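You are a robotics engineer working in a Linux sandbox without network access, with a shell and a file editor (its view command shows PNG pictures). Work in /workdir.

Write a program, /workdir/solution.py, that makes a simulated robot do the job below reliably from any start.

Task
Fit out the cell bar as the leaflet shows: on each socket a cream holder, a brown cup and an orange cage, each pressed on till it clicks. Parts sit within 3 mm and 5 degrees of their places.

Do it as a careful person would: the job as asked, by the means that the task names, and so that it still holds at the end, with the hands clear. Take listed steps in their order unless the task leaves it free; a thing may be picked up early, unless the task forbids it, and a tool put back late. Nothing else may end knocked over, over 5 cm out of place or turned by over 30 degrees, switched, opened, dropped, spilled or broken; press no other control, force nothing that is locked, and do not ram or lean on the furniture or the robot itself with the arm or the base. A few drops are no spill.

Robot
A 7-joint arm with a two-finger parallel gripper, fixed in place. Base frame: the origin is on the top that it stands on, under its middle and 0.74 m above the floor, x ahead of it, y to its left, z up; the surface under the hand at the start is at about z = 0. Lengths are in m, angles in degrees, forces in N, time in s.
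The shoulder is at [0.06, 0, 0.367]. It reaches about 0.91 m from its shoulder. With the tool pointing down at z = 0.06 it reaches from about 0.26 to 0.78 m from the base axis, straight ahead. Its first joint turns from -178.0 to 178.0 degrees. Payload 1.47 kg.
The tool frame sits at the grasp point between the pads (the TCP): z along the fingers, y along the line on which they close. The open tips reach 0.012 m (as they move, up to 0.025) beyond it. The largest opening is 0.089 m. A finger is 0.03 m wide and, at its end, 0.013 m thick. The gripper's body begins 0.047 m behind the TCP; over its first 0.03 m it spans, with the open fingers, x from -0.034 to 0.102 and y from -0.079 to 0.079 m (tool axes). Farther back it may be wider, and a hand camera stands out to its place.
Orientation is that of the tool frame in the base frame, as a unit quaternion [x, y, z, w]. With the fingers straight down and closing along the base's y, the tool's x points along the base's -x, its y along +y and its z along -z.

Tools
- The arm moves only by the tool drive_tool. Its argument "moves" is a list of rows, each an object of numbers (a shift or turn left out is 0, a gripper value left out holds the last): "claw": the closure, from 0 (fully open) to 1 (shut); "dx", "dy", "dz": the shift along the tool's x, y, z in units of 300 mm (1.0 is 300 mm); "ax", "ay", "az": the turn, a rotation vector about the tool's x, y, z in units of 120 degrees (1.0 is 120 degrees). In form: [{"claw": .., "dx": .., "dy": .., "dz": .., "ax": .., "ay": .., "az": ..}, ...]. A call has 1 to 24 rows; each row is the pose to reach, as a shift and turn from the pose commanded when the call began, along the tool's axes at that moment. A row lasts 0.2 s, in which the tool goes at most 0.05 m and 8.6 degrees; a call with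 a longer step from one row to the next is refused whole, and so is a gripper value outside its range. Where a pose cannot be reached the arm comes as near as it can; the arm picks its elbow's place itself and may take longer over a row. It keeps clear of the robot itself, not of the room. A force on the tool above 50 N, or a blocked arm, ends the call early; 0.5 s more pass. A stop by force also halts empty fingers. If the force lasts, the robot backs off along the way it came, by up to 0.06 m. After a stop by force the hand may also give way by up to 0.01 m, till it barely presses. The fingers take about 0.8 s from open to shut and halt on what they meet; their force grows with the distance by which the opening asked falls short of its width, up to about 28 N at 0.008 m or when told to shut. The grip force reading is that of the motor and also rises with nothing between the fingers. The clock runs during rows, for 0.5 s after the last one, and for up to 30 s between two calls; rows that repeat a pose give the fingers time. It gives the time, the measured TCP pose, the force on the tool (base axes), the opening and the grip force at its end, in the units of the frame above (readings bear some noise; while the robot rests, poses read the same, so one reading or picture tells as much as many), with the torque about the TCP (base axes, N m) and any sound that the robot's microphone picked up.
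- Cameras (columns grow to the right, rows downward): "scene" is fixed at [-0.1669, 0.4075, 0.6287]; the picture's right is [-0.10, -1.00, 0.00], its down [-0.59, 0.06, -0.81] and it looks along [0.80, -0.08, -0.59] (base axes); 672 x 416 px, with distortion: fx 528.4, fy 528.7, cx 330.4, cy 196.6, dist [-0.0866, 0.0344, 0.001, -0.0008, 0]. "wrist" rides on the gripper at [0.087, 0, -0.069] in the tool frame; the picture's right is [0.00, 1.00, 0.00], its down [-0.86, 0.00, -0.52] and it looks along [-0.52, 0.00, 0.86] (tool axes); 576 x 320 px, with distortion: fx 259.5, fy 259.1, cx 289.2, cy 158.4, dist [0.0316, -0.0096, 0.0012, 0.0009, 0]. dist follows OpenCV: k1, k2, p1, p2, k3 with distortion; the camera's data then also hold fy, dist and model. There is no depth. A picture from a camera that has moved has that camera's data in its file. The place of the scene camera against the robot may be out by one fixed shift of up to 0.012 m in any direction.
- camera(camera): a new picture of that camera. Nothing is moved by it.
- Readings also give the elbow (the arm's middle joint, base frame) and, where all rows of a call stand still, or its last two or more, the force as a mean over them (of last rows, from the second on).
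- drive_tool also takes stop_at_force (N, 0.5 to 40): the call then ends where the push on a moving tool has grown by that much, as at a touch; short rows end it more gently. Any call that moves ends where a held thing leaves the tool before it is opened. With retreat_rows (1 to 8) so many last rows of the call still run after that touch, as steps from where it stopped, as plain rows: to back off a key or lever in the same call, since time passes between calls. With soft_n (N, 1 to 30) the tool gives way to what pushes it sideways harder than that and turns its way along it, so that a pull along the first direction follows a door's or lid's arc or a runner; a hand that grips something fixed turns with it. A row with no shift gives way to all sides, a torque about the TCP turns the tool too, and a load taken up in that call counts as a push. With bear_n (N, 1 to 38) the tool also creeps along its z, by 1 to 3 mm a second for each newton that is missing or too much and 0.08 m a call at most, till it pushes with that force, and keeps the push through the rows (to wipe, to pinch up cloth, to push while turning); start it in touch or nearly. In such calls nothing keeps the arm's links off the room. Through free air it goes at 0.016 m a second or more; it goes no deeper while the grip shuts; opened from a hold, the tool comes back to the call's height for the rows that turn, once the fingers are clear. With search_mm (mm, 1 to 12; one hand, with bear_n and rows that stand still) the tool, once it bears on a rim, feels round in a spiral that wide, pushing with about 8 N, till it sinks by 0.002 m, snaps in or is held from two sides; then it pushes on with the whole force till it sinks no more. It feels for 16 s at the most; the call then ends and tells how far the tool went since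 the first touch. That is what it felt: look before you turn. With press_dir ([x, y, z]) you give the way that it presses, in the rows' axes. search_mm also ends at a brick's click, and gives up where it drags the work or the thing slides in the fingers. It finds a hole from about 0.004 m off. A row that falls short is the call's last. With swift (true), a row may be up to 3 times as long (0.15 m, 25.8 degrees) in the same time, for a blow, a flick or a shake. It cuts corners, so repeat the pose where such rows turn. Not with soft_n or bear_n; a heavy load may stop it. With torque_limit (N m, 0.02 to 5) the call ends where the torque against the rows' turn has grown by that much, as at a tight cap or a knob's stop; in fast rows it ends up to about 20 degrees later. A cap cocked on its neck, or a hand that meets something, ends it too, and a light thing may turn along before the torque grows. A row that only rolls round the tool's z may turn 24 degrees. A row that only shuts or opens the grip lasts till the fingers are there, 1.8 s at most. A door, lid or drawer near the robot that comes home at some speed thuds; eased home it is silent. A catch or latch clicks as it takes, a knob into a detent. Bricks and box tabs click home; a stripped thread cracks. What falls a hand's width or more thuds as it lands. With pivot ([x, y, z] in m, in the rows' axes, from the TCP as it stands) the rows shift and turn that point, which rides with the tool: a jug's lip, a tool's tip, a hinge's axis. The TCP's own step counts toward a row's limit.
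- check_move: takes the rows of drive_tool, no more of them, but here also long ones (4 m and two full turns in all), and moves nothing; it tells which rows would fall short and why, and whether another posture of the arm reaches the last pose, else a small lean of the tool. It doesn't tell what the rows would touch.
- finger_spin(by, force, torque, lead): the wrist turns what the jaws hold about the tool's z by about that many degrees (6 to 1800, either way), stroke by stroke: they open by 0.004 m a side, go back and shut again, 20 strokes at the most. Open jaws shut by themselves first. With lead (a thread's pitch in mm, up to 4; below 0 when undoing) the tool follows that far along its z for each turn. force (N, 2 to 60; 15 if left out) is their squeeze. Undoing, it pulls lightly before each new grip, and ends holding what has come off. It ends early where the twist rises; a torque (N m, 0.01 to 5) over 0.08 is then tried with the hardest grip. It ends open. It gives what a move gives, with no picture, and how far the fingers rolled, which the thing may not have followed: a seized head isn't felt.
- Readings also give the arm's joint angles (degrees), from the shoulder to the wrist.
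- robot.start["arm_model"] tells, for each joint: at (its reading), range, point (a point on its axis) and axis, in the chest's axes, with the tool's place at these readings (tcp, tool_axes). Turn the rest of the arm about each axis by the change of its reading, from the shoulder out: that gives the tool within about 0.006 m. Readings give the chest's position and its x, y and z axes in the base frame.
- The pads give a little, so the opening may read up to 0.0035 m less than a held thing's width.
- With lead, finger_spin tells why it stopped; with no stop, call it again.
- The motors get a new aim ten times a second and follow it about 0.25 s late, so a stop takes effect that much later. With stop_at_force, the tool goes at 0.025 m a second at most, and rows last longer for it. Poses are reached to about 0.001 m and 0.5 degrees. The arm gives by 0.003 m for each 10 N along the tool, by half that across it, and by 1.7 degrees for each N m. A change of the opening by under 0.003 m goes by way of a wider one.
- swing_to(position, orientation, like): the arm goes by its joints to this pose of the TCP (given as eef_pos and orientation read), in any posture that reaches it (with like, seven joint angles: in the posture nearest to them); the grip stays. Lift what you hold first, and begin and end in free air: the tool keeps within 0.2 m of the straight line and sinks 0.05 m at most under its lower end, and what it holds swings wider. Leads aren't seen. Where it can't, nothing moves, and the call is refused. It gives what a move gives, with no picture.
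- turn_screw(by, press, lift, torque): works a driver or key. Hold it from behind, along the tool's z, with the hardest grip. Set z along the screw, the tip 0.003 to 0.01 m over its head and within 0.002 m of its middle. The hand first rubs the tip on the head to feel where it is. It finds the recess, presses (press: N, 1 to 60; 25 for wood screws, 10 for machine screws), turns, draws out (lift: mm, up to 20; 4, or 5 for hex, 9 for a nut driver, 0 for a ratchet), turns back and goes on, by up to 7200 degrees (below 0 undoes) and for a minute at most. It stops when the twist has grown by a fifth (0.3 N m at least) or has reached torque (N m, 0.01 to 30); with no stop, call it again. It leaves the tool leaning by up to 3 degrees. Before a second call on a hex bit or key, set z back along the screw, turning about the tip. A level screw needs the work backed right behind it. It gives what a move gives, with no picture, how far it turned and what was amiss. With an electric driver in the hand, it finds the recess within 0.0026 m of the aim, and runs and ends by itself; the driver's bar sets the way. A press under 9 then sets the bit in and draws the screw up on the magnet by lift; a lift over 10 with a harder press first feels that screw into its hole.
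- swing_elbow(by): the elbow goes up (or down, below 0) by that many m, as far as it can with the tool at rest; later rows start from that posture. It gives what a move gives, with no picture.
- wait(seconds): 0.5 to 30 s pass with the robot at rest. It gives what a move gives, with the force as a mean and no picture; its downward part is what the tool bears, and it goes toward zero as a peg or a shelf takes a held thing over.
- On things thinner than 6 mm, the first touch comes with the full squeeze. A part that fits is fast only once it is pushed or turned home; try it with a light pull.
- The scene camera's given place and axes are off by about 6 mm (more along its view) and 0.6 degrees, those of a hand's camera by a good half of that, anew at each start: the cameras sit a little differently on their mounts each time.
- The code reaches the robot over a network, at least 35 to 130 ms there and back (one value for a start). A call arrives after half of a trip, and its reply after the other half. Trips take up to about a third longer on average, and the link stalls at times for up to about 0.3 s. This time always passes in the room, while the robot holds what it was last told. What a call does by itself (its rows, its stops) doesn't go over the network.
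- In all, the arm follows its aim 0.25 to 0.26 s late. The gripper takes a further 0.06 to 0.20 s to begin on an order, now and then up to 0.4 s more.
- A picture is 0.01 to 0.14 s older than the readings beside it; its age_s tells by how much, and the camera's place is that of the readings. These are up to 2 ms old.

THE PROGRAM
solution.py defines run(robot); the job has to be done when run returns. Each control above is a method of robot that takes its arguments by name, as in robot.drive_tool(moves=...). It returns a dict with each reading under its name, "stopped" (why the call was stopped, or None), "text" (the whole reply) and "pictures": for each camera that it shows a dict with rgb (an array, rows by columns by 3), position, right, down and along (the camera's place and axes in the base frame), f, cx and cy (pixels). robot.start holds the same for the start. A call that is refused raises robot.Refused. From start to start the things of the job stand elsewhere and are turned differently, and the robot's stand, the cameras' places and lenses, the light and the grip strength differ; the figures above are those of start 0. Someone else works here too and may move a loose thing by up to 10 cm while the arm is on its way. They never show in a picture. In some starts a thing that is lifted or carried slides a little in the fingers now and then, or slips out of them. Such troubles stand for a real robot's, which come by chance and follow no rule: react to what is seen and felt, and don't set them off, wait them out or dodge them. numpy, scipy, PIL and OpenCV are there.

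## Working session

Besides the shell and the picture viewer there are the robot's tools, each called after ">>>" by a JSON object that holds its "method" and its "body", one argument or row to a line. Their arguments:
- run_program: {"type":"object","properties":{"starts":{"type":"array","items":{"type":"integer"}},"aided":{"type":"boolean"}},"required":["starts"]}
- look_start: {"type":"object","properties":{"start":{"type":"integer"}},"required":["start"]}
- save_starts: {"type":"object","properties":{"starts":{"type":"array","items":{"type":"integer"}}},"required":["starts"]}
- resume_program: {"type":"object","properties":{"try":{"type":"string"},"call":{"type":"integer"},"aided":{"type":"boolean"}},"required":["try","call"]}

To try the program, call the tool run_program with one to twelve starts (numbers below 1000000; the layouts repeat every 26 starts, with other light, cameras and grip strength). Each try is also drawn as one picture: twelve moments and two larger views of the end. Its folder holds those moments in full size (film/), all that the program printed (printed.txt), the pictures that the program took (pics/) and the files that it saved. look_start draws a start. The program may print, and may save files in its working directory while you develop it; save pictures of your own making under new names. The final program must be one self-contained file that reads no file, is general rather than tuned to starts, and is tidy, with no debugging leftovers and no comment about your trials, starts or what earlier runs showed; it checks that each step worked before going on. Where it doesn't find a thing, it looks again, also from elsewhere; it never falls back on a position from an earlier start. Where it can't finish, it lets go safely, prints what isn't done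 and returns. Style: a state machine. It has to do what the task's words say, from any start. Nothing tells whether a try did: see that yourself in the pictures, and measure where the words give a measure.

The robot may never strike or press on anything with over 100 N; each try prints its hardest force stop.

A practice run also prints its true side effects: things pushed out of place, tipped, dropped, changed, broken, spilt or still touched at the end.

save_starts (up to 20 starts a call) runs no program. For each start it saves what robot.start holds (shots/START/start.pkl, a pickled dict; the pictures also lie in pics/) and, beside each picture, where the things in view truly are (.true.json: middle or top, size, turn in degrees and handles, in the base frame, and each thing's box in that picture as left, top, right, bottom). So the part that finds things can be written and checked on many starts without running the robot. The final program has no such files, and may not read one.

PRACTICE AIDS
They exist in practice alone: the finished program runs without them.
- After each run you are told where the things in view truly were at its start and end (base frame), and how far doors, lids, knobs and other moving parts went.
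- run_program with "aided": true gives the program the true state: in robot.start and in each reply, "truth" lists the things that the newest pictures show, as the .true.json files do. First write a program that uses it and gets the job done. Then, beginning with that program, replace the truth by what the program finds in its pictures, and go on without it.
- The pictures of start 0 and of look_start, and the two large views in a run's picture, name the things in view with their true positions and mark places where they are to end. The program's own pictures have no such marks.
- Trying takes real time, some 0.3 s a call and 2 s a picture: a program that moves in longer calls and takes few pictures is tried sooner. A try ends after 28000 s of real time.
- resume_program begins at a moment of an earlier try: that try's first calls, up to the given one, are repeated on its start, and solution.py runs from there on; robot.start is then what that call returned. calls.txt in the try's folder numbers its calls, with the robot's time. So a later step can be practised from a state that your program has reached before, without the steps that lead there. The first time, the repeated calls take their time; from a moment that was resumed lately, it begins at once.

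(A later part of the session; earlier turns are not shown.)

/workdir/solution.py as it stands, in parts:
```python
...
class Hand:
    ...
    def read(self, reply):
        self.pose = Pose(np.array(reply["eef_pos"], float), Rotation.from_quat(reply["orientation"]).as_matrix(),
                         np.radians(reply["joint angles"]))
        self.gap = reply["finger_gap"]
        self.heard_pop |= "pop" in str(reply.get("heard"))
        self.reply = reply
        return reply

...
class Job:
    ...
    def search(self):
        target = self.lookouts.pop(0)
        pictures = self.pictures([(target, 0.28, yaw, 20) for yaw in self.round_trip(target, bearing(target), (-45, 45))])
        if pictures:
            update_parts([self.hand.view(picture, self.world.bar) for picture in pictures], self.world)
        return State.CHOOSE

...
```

```bash
cd /workdir && cat src/46_find.py src/50_hand.py
```

```text
# ---------------------------------------------------------------- finding the loose parts

def contour(view, kind, centres, axes):
    """For parts placed so: points on their outlines as this view sees them, and the outward ways."""
    ray = unit(centres - view.eye)
    side = unit(np.cross(ray, axes) + 1e-9)
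    lengthwise = np.cross(side, ray)
    turns = np.radians([0, 30, 60, 88, -30, -60, -88])
    outward = np.cos(turns)[:, None] * lengthwise[:, None] + np.sin(turns)[:, None] * side[:, None]
    radial = unit(outward - np.sum(outward * axes[:, None], -1, keepdims=True) * axes[:, None])
    half = axes[:, None] * kind.height / 2
    top, foot = half + kind.radius * radial, -half - kind.rings[0][1] * radial
    flank = np.array([-0.2, 0.4])[:, None] * half + kind.radius * side[:, None]
    points = np.concatenate([top, foot, flank, flank - 2 * kind.radius * side[:, None]], axis=1)
    ways = np.concatenate([outward, -outward] + [s * side[:, None] for s in (1, 1, -1, -1)], axis=1)
    return centres[:, None] + points, ways


def mean_shown(values):
    """The mean of each row, or nan where much of the row is hidden."""
    shown = np.mean(~np.isnan(values), axis=-1)
    return np.where(shown > 0.65, np.nan_to_num(values).mean(axis=-1) / np.maximum(shown, 0.65), np.nan)


def likeness(views, kind, centres, axes):
    """How well the outlines of parts placed so match the pictures: 1 at best, nan where none shows them."""
    scores = []
    for view in views:
        points, ways = contour(view, kind, centres, axes)
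        margin = (0.0012 + 1.2 * np.linalg.norm(centres - view.eye, axis=1) / view.focal[0])[:, None, None]
        core = 0.7 * centres[:, None] + 0.3 * points[:, ::2]
        inner = view.sample(view.tints[kind], np.concatenate([points - margin * ways, core], axis=1))
        outer = view.pick((1 - view.tints[kind]) * (1 + view.plain) / 2, view.project(points + margin * ways))
        scores.append(mean_shown(inner) + mean_shown(outer) - 1)
    count = np.sum(~np.isnan(scores), axis=0)
    return np.where(count > 0, np.nansum(scores, axis=0) / (count + 0.05), np.nan)


def match(views, part):
    return likeness(views, part.kind, part.centre[None], part.axis[None])[0]


def markedness(views, part):
    """How clearly the pictures show a part's marks where it has them."""
    falls = [0.0]
    for mark in part.kind.marks:
        rings = part.outline(24, mark)
        end = {0: -1, part.kind.height: 1}.get(mark[0][0])
        normals = end * part.axis if end else unit(rings[0] - rings[0].mean(axis=0))
        for view in views:
            bright, dark = view.sample(view.light, rings)
            falls += list((bright - dark)[np.sum(unit(view.eye - rings[0]) * normals, axis=1) > 0.45])
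    return np.nanmean(np.clip(falls, -0.7, 0.7))


def fitness(views, world, part):
    """How likely it is that a part stands or lies just so; one that has not been handled is hardly on its head."""
    odds = 0.03 if part.upright else 0 if part.lying or part.kind in world.handled else -0.15
    return np.nan_to_num(match(views, part)) + 0.3 * markedness(views, part) + odds


def tinted_spots(views, kind, z):
    """Places at height z that have the kind's colour in most pictures that show them."""
    spots = [np.zeros((0, 3))]
    for view in views:
        core = cv2.erode((view.tints[kind] > 0.5).astype(np.uint8), np.ones((3, 3), np.uint8))
        rows, columns = np.nonzero(core & view.in_the_open())
        if len(rows):
            spots.append(view.onto_plane(np.c_[columns, rows], z))
    step = 0.003 if kind is CAGE else 0.0015
    spots = np.unique(np.round(np.vstack(spots)[:, :2] / step), axis=0) * step
    spots = np.c_[spots, np.full(len(spots), z)][np.hypot(*spots.T) < 1.0]
    spots = spots[::len(spots) // 30000 + 1]
    votes = [np.nan_to_num(view.sample(view.tints[kind], spots[None])[0] - 0.5) for view in views if len(spots)]
    return spots[np.sum(votes, axis=0) > 0] if votes else spots


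def placings(views, world, kind):
    """Centres and axes worth trying for parts of a kind: standing or lying, on the table or on the bar."""
    centres, axes = [], []
    lying = heading(np.arange(0, 180, 10 if kind is CAGE else 30))
    for floor in (0, BOARD[2], STRIP[2]):
        for height, ways in ((kind.height / 2, [UP]), (kind.radius, lying)):
            spots = tinted_spots(views, kind, floor + height)
            spots = spots[(world.floor(spots) == floor) & (world.fixed_distance(spots) > 0)]
            spots = spots[::len(spots) // 1500 + 1]
            centres += [spots] * len(ways)
            axes += [np.tile(way, (len(spots), 1)) for way in ways]
    return centres, axes


def spot_parts(views, world, kind):
    """The parts of a kind that the pictures show. Each is then marked as hiding what lies behind it."""
    centres, axes = placings(views, world, kind)
    scores = np.concatenate([np.nan_to_num(likeness(views, kind, c, a)) if len(c) else [] for c, a in zip(centres, axes)])
    centres, axes = np.vstack(centres), np.vstack(axes)
    scores -= 0.03 * (world.floor(centres) > 0)
    parts = []
    while len(scores) and scores.max() > 0.55:
        best = np.argmax(scores)
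        near = rod_distance(centres, centres[best], axes[best], kind.radius, kind.height / 2) < 0.8 * kind.radius
        rivals = [np.argmax(scores * group) for group in (near & (axes[:, 2] > 0), near & (axes[:, 2] == 0))]
        guesses = [Part(kind, centres[k], axes[k]) for k in rivals if near[k] and scores[k] > 0.3]
        guesses = [guess for guess in guesses + [guess.flipped() for guess in guesses] if is_there(views, guess)]
        scores[near] = 0
        if guesses:
            parts.append(max(guesses, key=lambda guess: fitness(views, world, guess)))
            cover_parts(views, parts[-1:], 1)
    return parts


def sharpen(views, part):
    """Moves a part onto its edges; gives their median miss in pixels."""
    miss = np.inf
    for reach in (4, 2):
        edges = [e for view in views if len((e := part_edges(view, part, reach)).points) > 20]
        if not edges:
            return np.inf

        def misses(x, edges=edges):
            turn = Rotation.from_rotvec(x[2] * part.lying * UP)
            out = [e.misses(turn.apply(e.points - part.centre) + part.centre + at_height(x, 0) / 1000) - x[3] for e in edges]
            return np.concatenate(out + [x * [0.1, 0.1, 1, 1]])

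        fit = least_squares(misses, np.zeros(4), loss="cauchy", f_scale=0.2 * reach, x_scale=[1, 1, 0.1, 1], max_nfev=15)
        part.centre = part.centre + at_height(fit.x, 0) / 1000
        part.axis = Rotation.from_rotvec(fit.x[2] * UP).apply(part.axis)
        miss = float(np.median(np.abs(fit.fun)))
    return miss


def is_there(views, part):
    """Moves a part onto its edges and tells if it shows there; where it has no edges, its outline has to match closely."""
    miss, score = sharpen(views, part), match(views, part)
    return score > 0.85 if np.isinf(miss) else miss < 1 and score > 0.5


def vanished(views, part):
    """Whether a picture shows bare table where the part should be."""
    core = 0.5 * (part.outline(6).reshape(1, -1, 3) + part.centre)
    return any(np.mean(view.sample(view.table, core) > 0.5) > 0.6 for view in views)


def confirm(views, part):
    """Sets a known part's place more exactly; False if the pictures speak against it."""
    if np.isnan(match(views, part)):
        return True
    closer = Part(part.kind, part.centre, part.axis)
    if not (sharpen(views, closer) < 1 and match(views, closer) > 0.55):
        return False
    part.centre = closer.centre
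    return True


def cover_parts(views, parts, margin=2):
    for view in views:
        for part in parts:
            view.cover(part.outline(), margin)


def update_parts(views, world, target=None):
    """Strikes out the parts that have gone, checks the target part and adds new ones."""
    for view in views:
        view.cover(box_skin(*PLATE, 0.02), 2)
        for index in range(len(SOCKETS)):
            radius, top = world.stack(index)
            view.cover(np.array([circle(world.socket(index) + z * UP, radius, 12) for z in (STRIP[2], top)]), 1)
    world.parts = [part for part in world.parts if not vanished(views, part)]
    cover_parts(views, [part for part in world.parts if not part.doubtful and part is not target])
    if target in world.parts:
        target.doubtful = not (target.studied or confirm(views, target))
        cover_parts(views, [target])
    for kind in (CAGE, HOLDER, CUP):
        cover_parts(views, [part for part in world.parts if part.doubtful and part.kind is kind])
        if min(world.fitted) <= KINDS.index(kind):
            world.parts += spot_parts(views, world, kind)


def shows_on_socket(views, world, index, kind):
    """Whether a socket carries a part of the kind; None unless the pictures agree on it."""
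    top = world.socket(index) + UP * (kind.seat + kind.height)
    disc = np.vstack([circle(top, share * kind.radius, 12) for share in (0.3, 0.6, 0.85)])[None]
    signs = [ramp(mean_shown(view.sample(view.red - view.blue, disc))[0], *kind.warmth) for view in views]
    verdicts = {bool(sign > 0.5) for sign in signs if not np.isnan(sign)}
    return verdicts.pop() if len(verdicts) == 1 else None


def cage_on_socket(views, world, index):
    """A cage that has come down on a socket, straight or aslant; or None."""
    lean, yaw, shift, z = (a.ravel() for a in np.meshgrid(np.arange(0, 61, 4), np.arange(0, 360, 12), np.arange(-2, 3) * 0.004,
                                                          np.arange(CAGE.seat, CAGE.meets + 0.005, 0.004)))
    axes = -tool_axes(yaw, lean)[:, :, 2]
    centres = world.socket(index) + shift[:, None] * heading(yaw) + z[:, None] * UP + axes * CAGE.height / 2
    scores = np.nan_to_num(likeness(views, CAGE, centres, axes))
    best = np.argmax(scores)
    return Part(CAGE, centres[best], axes[best], doubtful=False, studied=True) if scores[best] > 0.6 else None


def perched(views, world, index):
    """A loose part that has landed on top of a fitted one of its kind; or None."""
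    kind = KINDS[world.fitted[index] - 1]
    fitted, loose = (Part(kind, world.socket(index) + UP * (kind.seat + share * kind.height), doubtful=False, studied=True)
                     for share in (0.5, 1.5))
    return loose if is_there(views, loose) and fitness(views, world, loose) > max(fitness(views, world, fitted), 0.8) else None


def find_table(views, world):
    """Places on the table that are well away from its edges and from large things."""
    grid = plane_grid(world.bar, 0.5, 0.5, 0.01, 0.0)
    table = np.max([np.nan_to_num(view.sample(view.table, grid)) for view in views], axis=0) > 0.5
    table |= (world.distance(grid) < 0.015) & (world.fixed_distance(grid) > 0.015)
    table = cv2.medianBlur(table.astype(np.uint8), 3)
    margins = 0.01 * cv2.distanceTransform(np.pad(table, 1), cv2.DIST_L2, 5)[1:-1, 1:-1]
    return grid[margins > 0.045]


# ---------------------------------------------------------------- moving the hand

@dataclass
class Pose:
    position: np.ndarray
    axes: np.ndarray
    joints: np.ndarray = None

    def carries(self, load):
        """A load at this pose, in the base frame."""
        return Part(load.kind, self.position + self.axes @ load.centre, self.axes @ load.axis)


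class Hand:
    """Drives the robot and keeps track of the measured and the commanded pose."""

    def __init__(self, robot, world):
        self.robot, self.world = robot, world
        self.linkage = Linkage(robot.start)
        self.heard_pop = False                # a fitted part has been heard coming loose
        self.read(robot.start)
        self.aim = self.pose
        self.mount = np.zeros(6)
        self.load = None                      # the held part, in the tool's frame
        self.hold_gap = 0.0
        self.barred = []                      # postures that have led to nothing
        wrist = robot.start["pictures"]["wrist"]
        self.eye = (np.array(wrist["position"]) - self.pose.position) @ self.pose.axes
        self.gaze = np.array(wrist["along"]) @ self.pose.axes

    def read(self, reply):
        self.pose = Pose(np.array(reply["eef_pos"], float), Rotation.from_quat(reply["orientation"]).as_matrix(),
                         np.radians(reply["joint angles"]))
        self.gap = reply["finger_gap"]
        self.heard_pop |= "pop" in str(reply.get("heard"))
        self.reply = reply
        return reply

    def picture(self):
        """A wrist picture, with the fingers' places in it."""
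        picture = self.robot.camera(camera="wrist")["pictures"]["wrist"]
        return dict(picture, fingers=self.fingers())

    def fingers(self):
        points = finger_points(self.gap)
        return [self.pose.position + points[side] @ self.pose.axes.T for side in (points[:, 1] > 0, points[:, 1] <= 0)]

    def view(self, picture, bar=None):
        view = View(picture, self.mount)
        for finger in picture["fingers"]:
            view.cover(finger, 2 if self.mount.any() else 12)
        if bar:
            view.allow_for(bar, self.world.leaflet)
        return view

    def drive(self, rows, **options):
        try:
            return self.read(self.robot.drive_tool(moves=rows, **options))
        except self.robot.Refused as refusal:
            raise Trouble(f"a move was refused: {refusal}") from None

    def wait(self, seconds):
        self.read(self.robot.wait(seconds=seconds))

    def set_gap(self, gap):
        if abs(gap - self.gap) > 0.002:
            self.drive([{"claw": float(np.clip(1 - gap / FULL_GAP, 0, 1))}])

    def hold(self, load):
        self.load, self.hold_gap = load, self.gap

    def check_hold(self):
        if abs(self.gap - self.hold_gap) > 0.002:
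            raise Trouble(f"the {self.load.kind.name} has slipped: the fingers are {1000 * self.gap:.1f} mm apart")

    def line(self, position, step=0.04, **options):
        """A straight move that keeps the hand's turn; False if it was stopped on the way."""
        shift = (position - self.aim.position) @ self.aim.axes
        count = int(np.clip(np.ceil(np.linalg.norm(shift) / step), 1, 23))
        rows = [dict(zip(("dx", "dy", "dz"), (shift * min(k / count, 1) / 0.3).tolist())) for k in range(1, count + 2)]
        stopped = self.drive(rows, **options)["stopped"]
        self.aim = Pose(self.pose.position if stopped else np.array(position), self.aim.axes)
        return not stopped

    def rise(self, z):
        if self.pose.position[2] < z - 0.01:
            self.line(at_height(self.aim.position, z))

    def reach(self, position, way):
        """Comes gently along `way` to just this position, taking up the joints' play; False if it touched something."""
        near = position - 0.004 * way + self.aim.position - self.pose.position
        if not self.line(near, stop_at_force=6) or "leant on" in self.reply["text"]:
            return False
        for _ in range(2):
            miss = position - self.pose.position
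            if np.linalg.norm(miss) > 0.0006 and not self.line(self.aim.position + miss):
                return False
        return True

    def bear(self, rows=24, **options):
        """Presses straight down; True if something clicked."""
        reply = self.drive([{}] * rows, bear_n=10, press_dir=(-UP @ self.pose.axes).tolist(), **options)
        self.aim = Pose(self.pose.position, self.aim.axes)
        return "snap" in str(reply.get("heard"))

    def straighten(self):
        """Stands the upper arm upright, where the first and the third joint can trade their turns freely."""
        first, third, last = self.pose.joints[[0, 2, 6]]
        if abs(np.degrees(third)) < 20:
            return
        around = np.radians(bearing(self.pose.position - self.linkage.shoulder))
        joints = np.array([first, 0, around - first, np.radians(112), 0, np.radians(68), last])
        position, axes, _, _ = self.linkage.forward(joints[None])
        self.travel(Pose(position[0], axes[0], joints))

    def swing(self, pose):
        """Goes by the joints to a pose; False if the robot finds no way."""
        try:
            self.read(self.robot.swing_to(position=pose.position.tolist(),
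                                          orientation=Rotation.from_matrix(pose.axes).as_quat().tolist(),
                                          like=np.degrees(pose.joints).tolist()))
        except self.robot.Refused:
            return False
        self.aim = self.pose if self.reply["stopped"] else pose
        if self.reply["stopped"]:
            raise Trouble(f"a swing was stopped: {self.reply['stopped']}")
        return True

    def room(self, positions, axes, gap, load=None, skip=None, joints=None):
        """The least distance of the hand, its load and the forearm from things, for each pose."""
        fingers = finger_points(gap)
        body = np.vstack([PALM, fingers] + ([] if load is None else list(load.outline(8))))
        points = positions[:, None] + body @ axes.transpose(0, 2, 1)
        room = np.minimum(self.world.distance(points, skip).min(axis=1), points[:, :len(PALM), 2].min(axis=1))
        if joints is not None:
            balls = self.linkage.forearm(joints)
            room = np.minimum(room, (np.minimum(self.world.distance(balls, within=0.11), balls[..., 2]) - BALLS).min(axis=1))
        return room

    def is_clear(self, start, end):
        """Whether a swing between two postures keeps off things; one that starts or ends near them may stay so."""
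        share = np.linspace(0, 1, 4 + int(np.degrees(np.abs(end - start) * [1, 1, 1, 1, 0.5, 0.5, 0.3]).max() / 2))
        joints = start + share[:, None] * (end - start)
        positions, axes, _, _ = self.linkage.forward(joints)
        room = self.room(positions, axes, self.gap, self.load, joints=joints)
        sag = positions[[0, -1], 2].min() - positions[:, 2].min()
        return sag < 0.025 and room.min() >= min(0.012, room[0] - 0.003, room[-1] - 0.003)

    def detours(self, goal):
        """Higher poses with a clear swing to them and a clear one on to the goal."""
        start = self.pose.joints
        seeds = start + np.array([0.5, 0, 1, 0.25, 0.75])[:, None] * (goal.joints - start)
        places, axes, _, _ = self.linkage.forward(seeds)
        for z in (0.16, 0.21, 0.27, 0.34):
            for spots in (places, 0.45 * unit(places * [1, 1, 0])):
                positions = spots * [1, 1, 0] + z * UP
                joints, reached = self.linkage.solve(positions, axes, seeds)
                for k in np.flatnonzero(reached & (self.room(positions, axes, self.gap, self.load, joints=joints) > 0.015)):
                    moves = np.linalg.norm(positions[k] - self.pose.position) > 0.01
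                    if moves and self.is_clear(start, joints[k]) and self.is_clear(joints[k], goal.joints):
                        yield Pose(positions[k], axes[k], joints[k])

    def travel(self, goal):
        """Swings to a pose, by a detour if the direct way is not clear; False if there is no way."""
        for _ in range(4):
            if self.is_clear(self.pose.joints, goal.joints) and self.swing(goal):
                return True
            if not any(map(self.swing, self.detours(goal))):
                break
        return False

    def go(self, goal):
        if not self.travel(goal):
            self.barred.append(goal.joints)
            raise Trouble("there is no clear way for the arm")

    def vantage(self, target, distance, yaw, tilt):
        """A free pose from which the camera sees `target`, about as asked or else farther off and flatter; or None."""
        for farther, steepest in ((0, 40), (0.03, 70), (0.1, 70)):
            turns, tilts = (a.ravel() for a in np.meshgrid(np.arange(-40, 41, 10), np.arange(-10, steepest + 1, 10)))
            axes = tool_axes(yaw + turns, tilts)
            rays = axes @ self.gaze * (distance + farther)
            positions = target - rays - axes @ self.eye
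            joints, reached = self.linkage.solve(positions, axes)
            angles = np.abs(np.degrees(joints))
            sight = self.world.fixed_distance(target - np.linspace(0.15, 1, 24)[:, None, None] * rays).min(axis=0)
            free = reached & (angles[:, 4] < 100) & (sight > 0.004) & (self.room(positions, axes, FULL_GAP, joints=joints) > 0.025)
            cost = np.abs(turns) + 1.5 * np.abs(tilts - tilt) + 0.3 * angles[:, 2] + 0.09 * angles[:, 4]
            best = np.argmin(np.where(free, cost, np.inf))
            if free[best]:
                return Pose(positions[best], axes[best], joints[best])
        return None
```

```bash
cd /workdir && cat src/60_plan.py
```

```text
# ---------------------------------------------------------------- planning errands

YAWS = np.arange(0, 360, 10.0)
PLAY = 0.0065             # between an open finger and the part
LEAST_ROOM = 0.0025
HALF_FINGER = 0.0155
STEEPEST = 66             # the most that the hand can lean at the table
OVERHANG = -0.011         # held at this crossing, a part reaches the table before the leaning fingers do
# The hand's tilt, where the part crosses the fingertips' edge, and a cost for gripping so.
STYLES = ((0, 0, 0), (0, 0.005, 0.8), (0, -0.005, 0.8), (10, -0.004, 2), (-10, 0.004, 2), (0, 0.009, 2.5), (0, -0.009, 2.5),
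          (10, -0.009, 3), (-10, 0.009, 3), (0, 0.013, 4), (0, -0.013, 4), (20, -0.009, 4), (-20, 0.009, 4),
          (30, -0.009, 6), (-30, 0.009, 6), (30, -0.011, 7), (-30, 0.011, 7), (40, -0.009, 8), (-40, 0.009, 8), (50, -0.009, 10))
# For tight corners: the hand both leans and stands away from what is in the way, or it reaches in under it.
ODD_STYLES = (*((side * tilt, side * crossing, 12) for tilt in (10, 20, 30) for crossing in (0, 0.004, 0.008) for side in (1, -1)),
              (50, -0.012, 13), (58, OVERHANG, 13), (STEEPEST, OVERHANG, 13), (STEEPEST, -0.014, 14))


@dataclass
class Errand:
    """How a part is taken, and where it goes."""
    part: Part
    load: Part            # the part as it will lie in the hand
    pose: Pose
    hover: Pose
    cost: float
    tilt: float           # the hand's tilt as it lets go
    index: int = None     # the part's socket; None if it is put down on the table


def width(load):
    """A load's span from finger to finger."""
    return load.kind.height * abs(load.axis[1]) + 2 * load.kind.radius * np.hypot(load.axis[0], load.axis[2])


def open_gap(load):
    return width(load) + 2 * PLAY


def held_as(kind, axis, tilt, crossing, clear):
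    """How a part lies in a hand at yaw 0 whose fingertips end `clear` over the floor; None if they would miss it."""
    axes = tool_axes(0, tilt)
    up, load = UP @ axes, Part(kind, np.zeros(3), axis @ axes)
    middle, highest = (kind.radius, kind.radius - 0.002) if abs(axis[2]) < 0.5 else (kind.height / 2, kind.height - 0.005)
    edge = clear + HALF_FINGER * abs(up[0]) + crossing * up[0]
    load.centre = np.array([crossing, 0, tip_reach(width(load))]) + up * (middle - edge)
    return load if edge <= highest else None


def to_lowest(load, axes):
    """From the TCP to the point under the load's middle that is level with its lowest point."""
    return at_height(axes @ load.centre, np.min(load.outline() @ axes[2]))


def strain(joints):
    """A cost for postures near the joints' ends or with the elbow turned out."""
    angles = np.abs(np.degrees(joints))
    return angles[:, 2] / 30 + angles[:, 4] / 150 + np.maximum(angles[:, [3, 6]] - [168, 130], 0) @ [1 / 5, 1 / 30]


def scarce(room):
    """A cost that grows as the room left for the hand runs out."""
    return np.maximum(0.010 - room, 0) ** 2 * 1e5


def cheapest(errands):
    return min(filter(None, errands), key=lambda errand: errand.cost, default=None)


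class Planner:
    def __init__(self, hand, world):
        self.hand, self.world = hand, world

    def carry_height(self):
        """A height for a carried part's lowest point that clears all parts."""
        return max([self.world.stack(k)[1] for k in range(len(SOCKETS))] + [CAGE.height]) + 0.016

    def lane(self, ends, starts, axes, gap, skip):
        """Straight runs of the open hand: the postures at their starts and ends, and their cost."""
        linkage = self.hand.linkage
        room = self.hand.room(ends, axes, gap, None, skip)
        start_joints, end_joints = np.zeros((2, len(ends), 7))
        live = room > LEAST_ROOM
        if live.any():
            end_joints[live], reached = linkage.solve(ends[live], axes[live])
            start_joints[live], also = linkage.solve(starts[live], axes[live], end_joints[live])
            room[live] *= reached & also & (np.abs(start_joints - end_joints)[live].max(axis=1) < 0.7)
        for joints in self.hand.barred:
            room *= np.degrees(np.abs(start_joints - joints).max(axis=1)) > 15
        for share in (0, 0.12, 0.25, 0.45, 0.7, 1):
            live = room > LEAST_ROOM
            if live.any():
                joints = (end_joints + share * (start_joints - end_joints))[live]
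                places = (ends + share * (starts - ends))[live]
                room[live] = np.minimum(room[live], self.hand.room(places, axes[live], gap, None, skip, joints))
        turn = np.degrees(np.abs(start_joints[:, 6] - self.hand.pose.joints[6]))
        cost = scarce(room) + np.maximum(strain(start_joints), strain(end_joints)) + turn / 200
        return start_joints, end_joints, np.where(room > LEAST_ROOM, cost, np.inf)

    def lowest(self, part):
        """How near the fingertips may come to what a part lies on."""
        return LEAST_ROOM + 0.0005 if self.world.floor(part.centre) else 0.0015

    def sight(self, part, eyes):
        """How far the lines of sight to a part's top pass from other things."""
        top = at_height(part.centre, part.outline()[..., 2].max())
        shares = np.linspace(0.06, 1, 24)[:, None]
        return self.world.distance(top + shares * (eyes[:, None] - top), part).min(axis=1)

    def take(self, part, load, axes, extra, tilt, index=None):
        """The errand with the best free one of these turns of the hand, or None."""
        ends = part.centre - axes @ load.centre
        starts = ends - axes[:, :, 2] * np.minimum(self.carry_height() / np.maximum(-axes[:, 2:, 2], 0.1), 0.12)
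        start_joints, end_joints, cost = self.lane(ends, starts, axes, open_gap(load), part)
        cost += extra + 4 * (self.sight(part, starts + axes @ self.hand.eye) < 0.006)
        k = np.argmin(cost)
        pose, hover = Pose(ends[k], axes[k], end_joints[k]), Pose(starts[k], axes[k], start_joints[k])
        return Errand(part, load, pose, hover, cost[k], tilt, index) if np.isfinite(cost[k]) else None

    def landings(self, load, tilt, place, index=None):
        """The free poses from which the load can go straight down onto a place, with their costs; the best first."""
        axes = tool_axes(YAWS, tilt)
        ends = place - np.array([to_lowest(load, turn) for turn in axes])
        starts = ends + UP * max(self.carry_height() - place[2], 0.03)
        joints, _, cost = self.lane(ends, starts, axes, open_gap(load), index)
        return [(Pose(starts[k], axes[k], joints[k]), cost[k]) for k in np.argsort(cost) if np.isfinite(cost[k])]

    def seatings(self, load, tilt, index):
        return self.landings(load, tilt, self.world.socket(index) + UP * load.kind.seat, index)

    def fitting_grips(self, kind, index):
        """The grips with which a part can be put on this socket, the plainest first: load, tilt and cost."""
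        for tilt, crossing, extra in STYLES:
            load = held_as(kind, UP, tilt, crossing, kind.grip)
            if load and (seatings := self.seatings(load, tilt, index)):
                yield load, tilt, extra, seatings[0][1]

    def fitting(self, parts, index):
        """The best errand that takes one of these upright parts to the socket."""
        best = None
        for load, tilt, extra, effort in self.fitting_grips(parts[0].kind, index) if parts else ():
            if best and best.cost < extra + 1:
                break
            best = cheapest([best] + [self.take(part, load, tool_axes(YAWS, tilt), extra + effort, tilt, index) for part in parts])
        return best

    def pushing(self, kind, index):
        """The pose from which the shut fingers can press on a socket's part, and that part as it then lies to the hand."""
        for tilt in (0, -10, 10, -20, 20):
            up = UP @ tool_axes(0, tilt)
            load = Part(kind, [-HALF_FINGER * np.sign(tilt), 0, tip_reach(0)] - up * kind.height / 2, up)
            for pose, _ in self.seatings(load, tilt, index):
                return pose, load
        raise Trouble("the way to the socket is not free")

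    def tipping(self, part):
        """The errand that turns a part by a quarter: from its head onto its side, or from there onto its foot."""
        kind = part.kind
        if part.lying:
            tilt = min(STEEPEST + kind.sway - 90, 0)
            load, yaws = held_as(kind, heading(0), tilt, OVERHANG, self.lowest(part)), bearing(part.axis[None])
        else:
            tilt, yaws = 0, YAWS
            load = held_as(kind, -UP, tilt, OVERHANG, kind.height - 0.011)
        return self.take(part, load, tool_axes(yaws, tilt), 0, STEEPEST)

    def shifting(self, part):
        """The best errand that just moves a part to a clear place."""
        lengthwise, clear = bearing(part.axis[None]), self.lowest(part)
        # Each way: the part's axis at yaw 0, the hand's yaws, how far from its middle it is taken, and a cost.
        ways = [(heading(turn), lengthwise - turn, 0, 0) for turn in (0, 90, 180, 270)]
        if not part.lying:
            ways, clear = [(part.axis, YAWS, 0, 0)], CAGE.grip if part.kind is CAGE else 0.0035
            ways += [(part.axis, YAWS, 0.028 * part.axis[2], 3)] if part.kind is CAGE else []
        elif part.kind is CAGE:
            ways += [(heading(turn), lengthwise - turn + [0, -12, 12], aside, 3) for turn in (0, 180) for aside in (-0.024, 0.024)]
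        else:
            ways += [(heading(45), YAWS, 0, 3)]
        best = None
        for (tilt, crossing, extra), (axis, yaws, aside, cost) in product(STYLES + ODD_STYLES, ways):
            load = held_as(part.kind, axis, tilt, crossing, clear)
            if load and not (best and best.cost < extra + cost):
                load.centre += aside * load.axis
                best = cheapest([best, self.take(part, load, tool_axes(yaws, tilt), extra + cost, tilt)])
        return best

    def unseating(self, part):
        """The best errand that takes off a part that sits badly on its socket."""
        lean = Rotation.align_vectors(part.axis, UP)[0].as_matrix()
        return cheapest(self.take(part, load, lean @ tool_axes(YAWS, tilt), extra, tilt) for tilt, crossing, extra in STYLES
                        if (load := held_as(part.kind, UP, tilt, crossing, part.kind.grip)))

    def unblocking(self, place, is_free, spared=None):
        """The errand that moves a part near a place, if it is such parts that keep it from being free."""
        everything = self.world.parts
        near = [q for q in everything if q is not spared and not q.doubtful and apart(q.centre, place) < 0.16]
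        near.sort(key=lambda q: apart(q.centre, place))
        for count, neighbour in enumerate(near[:5], 1):
            self.world.parts = [q for q in everything if q not in near[:count]]
            freed = is_free()
            self.world.parts = everything
            if freed and (errand := self.shifting(neighbour)):
                return errand
        return None

    def freeing(self, parts):
        """An errand that brings one of these parts nearer to being fitted."""
        tips = (self.tipping(part) for part in parts if not part.upright)
        others = (self.unblocking(part.centre, partial(self.shifting, part), part) for part in parts)
        return next(filter(None, chain(tips, map(self.shifting, parts), others)), None)

    def errand(self, parts, index):
        """The next errand towards putting one of these parts on the socket, or None."""
        def socket_is_free():
            return any(self.fitting_grips(parts[0].kind, index))

        if not socket_is_free():
            return self.unblocking(self.world.socket(index), socket_is_free)
        return self.fitting([part for part in parts if part.upright], index) or self.freeing(parts)

    def clearing(self, load, tilt, near):
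        """A roomy place to put the load down where it can be taken again, and the pose over it."""
        spots = self.world.table
        room = self.world.distance(spots + 0.008 * UP, within=0.07)
        reach = np.hypot(*(spots - self.hand.linkage.shoulder)[:, :2].T)
        cost = np.linalg.norm(spots - at_height(near, 0), axis=1) + 3 * np.maximum(np.abs(reach - 0.45) - 0.1, 0)
        cost += 6 * np.maximum(0.07 - room, 0)
        for k in [k for k in np.argsort(cost) if room[k] > 0.03][:600:15]:
            for pose, effort in self.landings(load, tilt, spots[k])[:18:2]:
                part = pose.carries(load).settled()
                if effort < 7 and (part.upright or self.tipping(part)):
                    return spots[k], pose
        raise Trouble(f"there is no place to put the {load.kind.name} down")
```

```bash
cd /workdir && cat src/70_job.py; python -m pyflakes --version 2>&1 | head -1
```

```text
# ---------------------------------------------------------------- the job

class State(Enum):
    FIND_BAR = auto()     # get the bar's rough place
    SURVEY = auto()       # measure the bar, the camera's mounting and the parts
    CHOOSE = auto()       # decide what comes next
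    SEARCH = auto()       # look over the table for a missing part
    STUDY = auto()        # look at a part from all sides
    APPROACH = auto()     # go over the part and check that it is there
    TAKE = auto()
    CARRY = auto()
    PRESS = auto()        # press the part on till it clicks
    PUT_DOWN = auto()     # stand the part on the table instead
    LET_GO = auto()
    INSPECT = auto()      # check what the sockets carry
    PUSH_HOME = auto()    # press on a part that sits loosely on its socket
    RECOVER = auto()
    PARK = auto()
    DONE = auto()


MOST_ROUNDS = 110         # choices in all; a job without trouble takes 19
MOST_SETBACKS = 12


class Job:
    """The state machine: each state is a method that gives the next state."""

    def __init__(self, robot):
        self.robot = robot
        self.world = World()
        self.hand = Hand(robot, self.world)
        self.planner = Planner(self.hand, self.world)
        self.surveyed = False
        self.level = 0            # which kind of part is being fitted
        self.errand = None
        self.place = None         # where the held part is to go
        self.way_out = None       # the free position from which the hand came down
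        self.suspect = None       # the part to study
        self.loose = {}           # the sockets whose parts have to be pushed home, and whether they still have to click
        self.lookouts = []        # the places not yet searched
        self.misfits = 0          # how often in a row a part has not clicked
        self.rounds = 0
        self.setbacks = 0

    def run(self):
        state = State.FIND_BAR
        while state is not State.DONE:
            try:
                state = getattr(self, state.name.lower())()
            except Trouble as trouble:
                print(f"{state.name}: {trouble}")
                self.setbacks += 1
                state = State.DONE if state is State.PARK else State.RECOVER if self.setbacks < MOST_SETBACKS + 3 else State.PARK
        self.report()

    def report(self):
        missing = [f"{kind.name} {index + 1}" for index, count in enumerate(self.world.fitted)
                   for kind in KINDS[count - (index in self.loose):]]
        print("Not done: " + ", ".join(missing) if missing else "All five holders, cups and cages are on.")

    # ------------------------------------------------------------ looking

    def pictures(self, wishes):
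        """Pictures from those of the vantages (target, distance, yaw, tilt) that the arm can get to."""
        pictures = []
        for pose in filter(None, (self.hand.vantage(*wish) for wish in wishes)):
            if self.hand.travel(pose):
                self.hand.set_gap(FULL_GAP)
                pictures.append(self.hand.picture())
        return pictures

    def views(self, wishes):
        views = [self.hand.view(picture, self.world.bar) for picture in self.pictures(wishes)]
        if not views:
            raise Trouble("the arm cannot get to where it has to look")
        return views

    def round_trip(self, target, start, turns):
        """Yaws at these turns from `start`, in the order that is the shortest for the wrist."""
        return sorted(np.add(start, turns), key=lambda yaw: self.hand.pose.joints[6] * wrap(yaw - bearing(target)))

    def plan_search(self):
        """Spreads lookouts over the table, the nearest to the bar first."""
        self.lookouts = []
        for spot in sorted(self.world.table, key=lambda spot: apart(spot, self.world.bar.origin)):
            if all(apart(spot, other) > 0.17 for other in self.lookouts) and np.hypot(*spot[:2]) < 0.85:
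                self.lookouts.append(spot)

    def find_bar(self):
        hand, world = self.hand, self.world
        world.bar = None
        hand.rise(0.34)
        if self.setbacks % 6:
            outward = (0, 50, -50, 100, -100)[self.setbacks % 6 - 1]
            view = self.views([(0.45 * heading(outward), 0.5, outward, 20)])[0]
        else:
            view = View(self.robot.camera(camera="scene")["pictures"]["scene"])
        world.bar = spot_bar(view)
        if not world.bar:
            raise Trouble("the bar is not to be seen")
        world.leaflet = spot_leaflet([view], world.bar, 0.5, np.arange(0, 360, 4)) or world.leaflet
        hand.straighten()
        return State.SURVEY

    def survey(self):
        hand, world = self.hand, self.world
        middle, ahead = world.bar.origin, world.along_bar()
        yaws = self.round_trip(middle, ahead, (-90, 0, 90, 160))
        high = self.pictures([(middle + heading(ahead) * shift, 0.42, yaw, 20) for shift, yaw in zip((-0.05, 0, 0.05, 0), yaws)])
        views = [hand.view(picture) for picture in high]
        bars = [bar for view in views if (bar := find_sockets(view, world.bar))]
        if len(bars) < 2:
            raise Trouble("the sockets are not to be seen")
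        rough = Frame(np.median([bar.origin for bar in bars], axis=0), np.median([bar.angle for bar in bars]))
        hand.mount, world.bar = calibrate(views, rough, hand.mount)
        leaflet = spot_leaflet(views, world.bar, 0.5, np.arange(0, 360, 4))
        if leaflet:
            world.leaflet, world.leaflet_doubt = leaflet, 0.008
        sides = np.repeat(self.round_trip(middle, ahead, (-90, 90)), 2)
        low = self.pictures([(world.bar.origin + heading(ahead) * shift, 0.24, yaw, 20)
                             for shift, yaw in zip((-0.1, 0.1, 0.1, -0.1), sides)])
        hand.mount, world.bar = calibrate([hand.view(picture) for picture in high + low], world.bar, hand.mount)
        views = [hand.view(picture, world.bar) for picture in high + low]
        update_parts(views, world)
        world.table = find_table(views, world)
        for part in world.parts:
            part.doubtful = not part.upright or world.floor(part.centre) > 0
        self.surveyed = True
        self.plan_search()
        return State.CHOOSE

    def search(self):
        target = self.lookouts.pop(0)
        pictures = self.pictures([(target, 0.28, yaw, 20) for yaw in self.round_trip(target, bearing(target), (-45, 45))])
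        if pictures:
            update_parts([self.hand.view(picture, self.world.bar) for picture in pictures], self.world)
        return State.CHOOSE

    def study(self):
        world, place = self.world, self.suspect.centre
        try:
            views = self.views([(place, 0.2, yaw, -10) for yaw in self.round_trip(place, bearing(place), (-135, -45, 45, 135))])
        finally:
            world.parts = [part for part in world.parts if not part.doubtful or apart(part.centre, place) > 0.04]
        update_parts(views, world)
        for part in world.parts:
            if part.doubtful and apart(part.centre, place) < 0.04:
                part.doubtful, part.studied = False, True
        return State.CHOOSE

    def inspect(self):
        world, kind = self.world, KINDS[self.level]
        middle, self.errand = world.bar.origin + 0.05 * UP, None
        views = self.views([(middle, 0.26, yaw, 20) for yaw in self.round_trip(middle, world.along_bar(), (-90, 90))])
        for index, count in enumerate(world.fitted):
            cage = cage_on_socket(views, world, index) if count == self.level and kind is CAGE else None
            if cage and cage.axis[2] < np.cos(np.radians(10)):
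                return self.unseat(cage)
            if cage or (count == self.level and shows_on_socket(views, world, index, kind)):
                world.fitted[index] += 1
                self.loose[index] = True
            elif count and shows_on_socket(views, world, index, KINDS[count - 1]) is False:
                world.fitted[index] -= 1
                self.level = min(world.fitted)
                self.loose.pop(index, None)
                raise Trouble(f"{KINDS[count - 1].name} {index + 1} is not on its socket")
            elif count > self.level and index not in self.loose and (part := perched(views, world, index)):
                return self.unseat(part)
        update_parts(views, world)
        if min(world.fitted) > self.level and not self.loose:
            self.level += 1
            self.plan_search()
        return State.CHOOSE

    # ------------------------------------------------------------ working

    def choose(self):
        world, self.errand = self.world, None
        self.rounds += 1
        if self.level == len(KINDS) or self.rounds > MOST_ROUNDS or self.setbacks >= MOST_SETBACKS:
            return State.PARK
        if not self.surveyed:
            return State.FIND_BAR
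        if self.hand.heard_pop:
            self.hand.heard_pop, self.loose = False, {index: False for index, count in enumerate(world.fitted) if count} | self.loose
            return State.INSPECT
        if self.loose:
            return State.PUSH_HOME
        kind = KINDS[self.level]
        bare = [index for index, count in enumerate(world.fitted) if count == self.level]
        parts = [part for part in world.parts if part.kind is kind]
        if not bare:
            return State.INSPECT
        self.suspect = next((part for part in parts if part.doubtful), None)
        parts = [part for part in parts if not part.doubtful]
        if len(parts) < len(bare) and (self.suspect or self.lookouts):
            return State.STUDY if self.suspect else State.SEARCH
        if not parts:
            print(f"No {kind.name} is to be found.")
            return State.PARK
        index = min(bare, key=lambda k: apart(world.socket(k), self.hand.linkage.shoulder))
        self.errand = self.planner.errand(parts, index)
        if not self.errand:
            for part in parts:
                part.doubtful = True
            self.hand.barred.clear()
            self.setbacks += 2
            raise Trouble(f"there is no way to bring a {kind.name} to socket {index + 1}")
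        return State.APPROACH

    def approach(self):
        hand, errand = self.hand, self.errand
        hand.set_gap(min(hand.gap, open_gap(errand.load)))
        hand.go(errand.hover)
        hand.set_gap(open_gap(errand.load))
        update_parts([hand.view(hand.picture(), self.world.bar)], self.world, errand.part)
        if errand.part not in self.world.parts or errand.part.doubtful:
            return State.CHOOSE
        self.errand = self.planner.take(errand.part, errand.load, errand.pose.axes[None], 0, errand.tilt, errand.index)
        return State.TAKE if self.errand else State.CHOOSE

    def take(self):
        hand, errand = self.hand, self.errand
        part, load = errand.part, errand.load
        part.doubtful, self.way_out = True, errand.hover.position
        if not hand.reach(errand.pose.position, errand.pose.axes[:, 2]):
            hand.barred.append(errand.hover.joints)
            raise Trouble("the hand met something on its way down")
        hand.set_gap(0)
        held = Part(part.kind, ((part.centre - hand.pose.position) @ hand.pose.axes) * [1, 0, 1], load.axis)
        if abs(hand.gap - width(load)) > 0.0017:      # what is held askew is put down again, if it comes up freely
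            closed, errand.index = hand.gap, None
            if closed < CUP.radius or not hand.line(hand.aim.position + 0.008 * UP, stop_at_force=4):
                hand.set_gap(open_gap(load))
                hand.barred.append(errand.hover.joints)
                raise Trouble(f"the fingers closed to {1000 * closed:.1f} mm, but not on a loose {part.kind.name}")
        self.world.parts.remove(part)
        hand.hold(held)
        self.leave()
        return State.CARRY

    def leave(self):
        """Goes back to the free position from which the hand came down."""
        if self.way_out is not None and not self.hand.line(self.way_out, 0.02):
            raise Trouble(f"the way up was stopped: {self.hand.reply['stopped']}")
        self.way_out = None

    def carry(self):
        hand, errand, load = self.hand, self.errand, self.hand.load
        hand.check_hold()
        seatings = errand.index is not None and self.planner.seatings(load, errand.tilt, errand.index)
        if seatings:
            self.place, above = self.world.socket(errand.index), seatings[0][0]
        else:
            errand.index = None
            self.place, above = self.planner.clearing(load, errand.tilt, hand.pose.position)
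        hand.go(above)
        hand.check_hold()
        self.way_out = above.position
        return State.PUT_DOWN if errand.index is None else State.PRESS

    def press(self):
        hand, kind = self.hand, self.hand.load.kind
        ready = at_height(self.place, kind.meets + 0.008) - to_lowest(hand.load, hand.pose.axes)
        for spiral in (4, 9):
            if not hand.reach(ready, -UP) and hand.pose.position[2] > ready[2] + 0.012:
                raise Trouble(f"the {kind.name} was stopped on its way down: {hand.reply['stopped']}")
            hand.check_hold()
            if hand.bear(search_mm=spiral):
                hand.bear(rows=5)
                self.world.fitted[self.errand.index] += 1
                self.misfits = 0
                return State.LET_GO
            hand.line(at_height(hand.aim.position, ready[2] + 0.012), 0.005)
        self.misfits += 1
        raise Trouble(f"the {kind.name} did not click")

    def put_down(self):
        hand = self.hand
        rest = self.place - to_lowest(hand.load, hand.pose.axes)
        if hand.reach(rest + 0.008 * UP, -UP):
            hand.line(hand.aim.position - 0.018 * UP, 0.001, stop_at_force=2)
        part = hand.pose.carries(hand.load).settled()
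        if self.misfits > 1:          # it must be on its head, whatever it looks like
            self.misfits, part = 0, Part(part.kind, part.centre, -part.axis, doubtful=False)
        self.world.parts.append(part)
        self.world.handled.add(part.kind)
        return State.LET_GO

    def let_go(self):
        hand = self.hand
        load, hand.load = hand.load, None
        hand.set_gap(open_gap(load))
        self.leave()
        if self.errand.index is None:
            hand.set_gap(0)
            if hand.gap > EMPTY:
                hand.hold(load)
                raise Trouble(f"the {load.kind.name} has come up with the fingers")
        return State.CHOOSE

    def push_home(self):
        hand, world, index = self.hand, self.world, min(self.loose)
        kind = KINDS[world.fitted[index] - 1]
        above, load = self.planner.pushing(kind, index)
        hand.set_gap(0)
        hand.go(above)
        self.way_out = above.position
        hand.reach(at_height(world.socket(index), kind.meets + 0.004) - to_lowest(load, above.axes), -UP)
        clicked = hand.bear()
        foot = (hand.pose.position + to_lowest(load, above.axes))[2]
        self.leave()
        has_to_click = self.loose.pop(index)
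        if clicked or (not has_to_click and abs(foot - kind.seat) < 0.0015):
            return State.CHOOSE
        world.fitted[index] -= 1
        self.level = min(world.fitted)
        if foot < kind.seat - 0.0015:
            raise Trouble(f"{kind.name} {index + 1} is not on its socket")
        return self.unseat(Part(kind, world.socket(index) + UP * (foot + kind.height / 2 + 0.002), doubtful=False, studied=True))

    def unseat(self, part):
        """Sets out to take a part that sits badly off its socket."""
        print(f"A {part.kind.name} sits badly on its socket.")
        self.setbacks += 1
        self.world.parts = [other for other in self.world.parts if apart(other.centre, part.centre) > 0.02] + [part]
        self.errand = self.planner.unseating(part)
        return State.APPROACH if self.errand else State.PARK

    def recover(self):
        hand = self.hand
        hand.wait(2)
        hand.line(hand.aim.position + 0.002 * UP)       # the first move after a loss is stopped at once
        self.leave()
        if not self.surveyed:
            return State.CHOOSE
        self.plan_search()
        self.world.handled.add(KINDS[self.level])
        if hand.load and hand.gap > EMPTY:
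            hand.hold(hand.load)
            self.errand.index = None
            return State.CARRY
        hand.load = None
        return State.INSPECT if self.errand else State.CHOOSE

    def park(self):
        hand = self.hand
        if hand.load:
            hand.line(at_height(hand.aim.position, 0.02), stop_at_force=2)
            hand.set_gap(open_gap(hand.load))
        hand.rise(0.25)
        return State.DONE


def run(robot):
    Job(robot).run()
python3.13: No module named pyflakes
```

```bash
cd /workdir && cat src/*.py > solution.py && python - <<'E'
import ast,re,collections
s=open('solution.py').read()
t=ast.parse(s)
names=collections.Counter()
defs=set()
for n in ast.walk(t):
    if isinstance(n,ast.Name):
        if isinstance(n.ctx,ast.Load): names[n.id]+=1
        else: defs.add(n.id)
    elif isinstance(n,ast.Attribute):
        if isinstance(n.ctx,ast.Load): names[n.attr]+=1
        else: defs.add(n.attr)
    elif isinstance(n,(ast.FunctionDef,ast.ClassDef)): defs.add(n.name)
    elif isinstance(n,ast.alias): defs.add(n.asname or n.name)
    elif isinstance(n,ast.arg): defs.add(n.arg)
print(sorted(d for d in defs if not names[d]))
print('lines',len(s.splitlines()),'longest',max(map(len,s.splitlines())),'over120',sum(len(l)>120 for l in s.splitlines()))
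print([l for l in s.splitlines() if re.search(r'open\(|pickle|truth|start ?\d|trial|import os|json',l)])
E
```

```text
['_', '__init__', 'approach', 'carry', 'choose', 'find_bar', 'inspect', 'let_go', 'park', 'press', 'push_home', 'put_down', 'recover', 'search', 'study', 'survey']
lines 1600 longest 135 over120 34
['    def in_the_open(self):', '        rows, columns = np.nonzero(core & view.in_the_open())']
```

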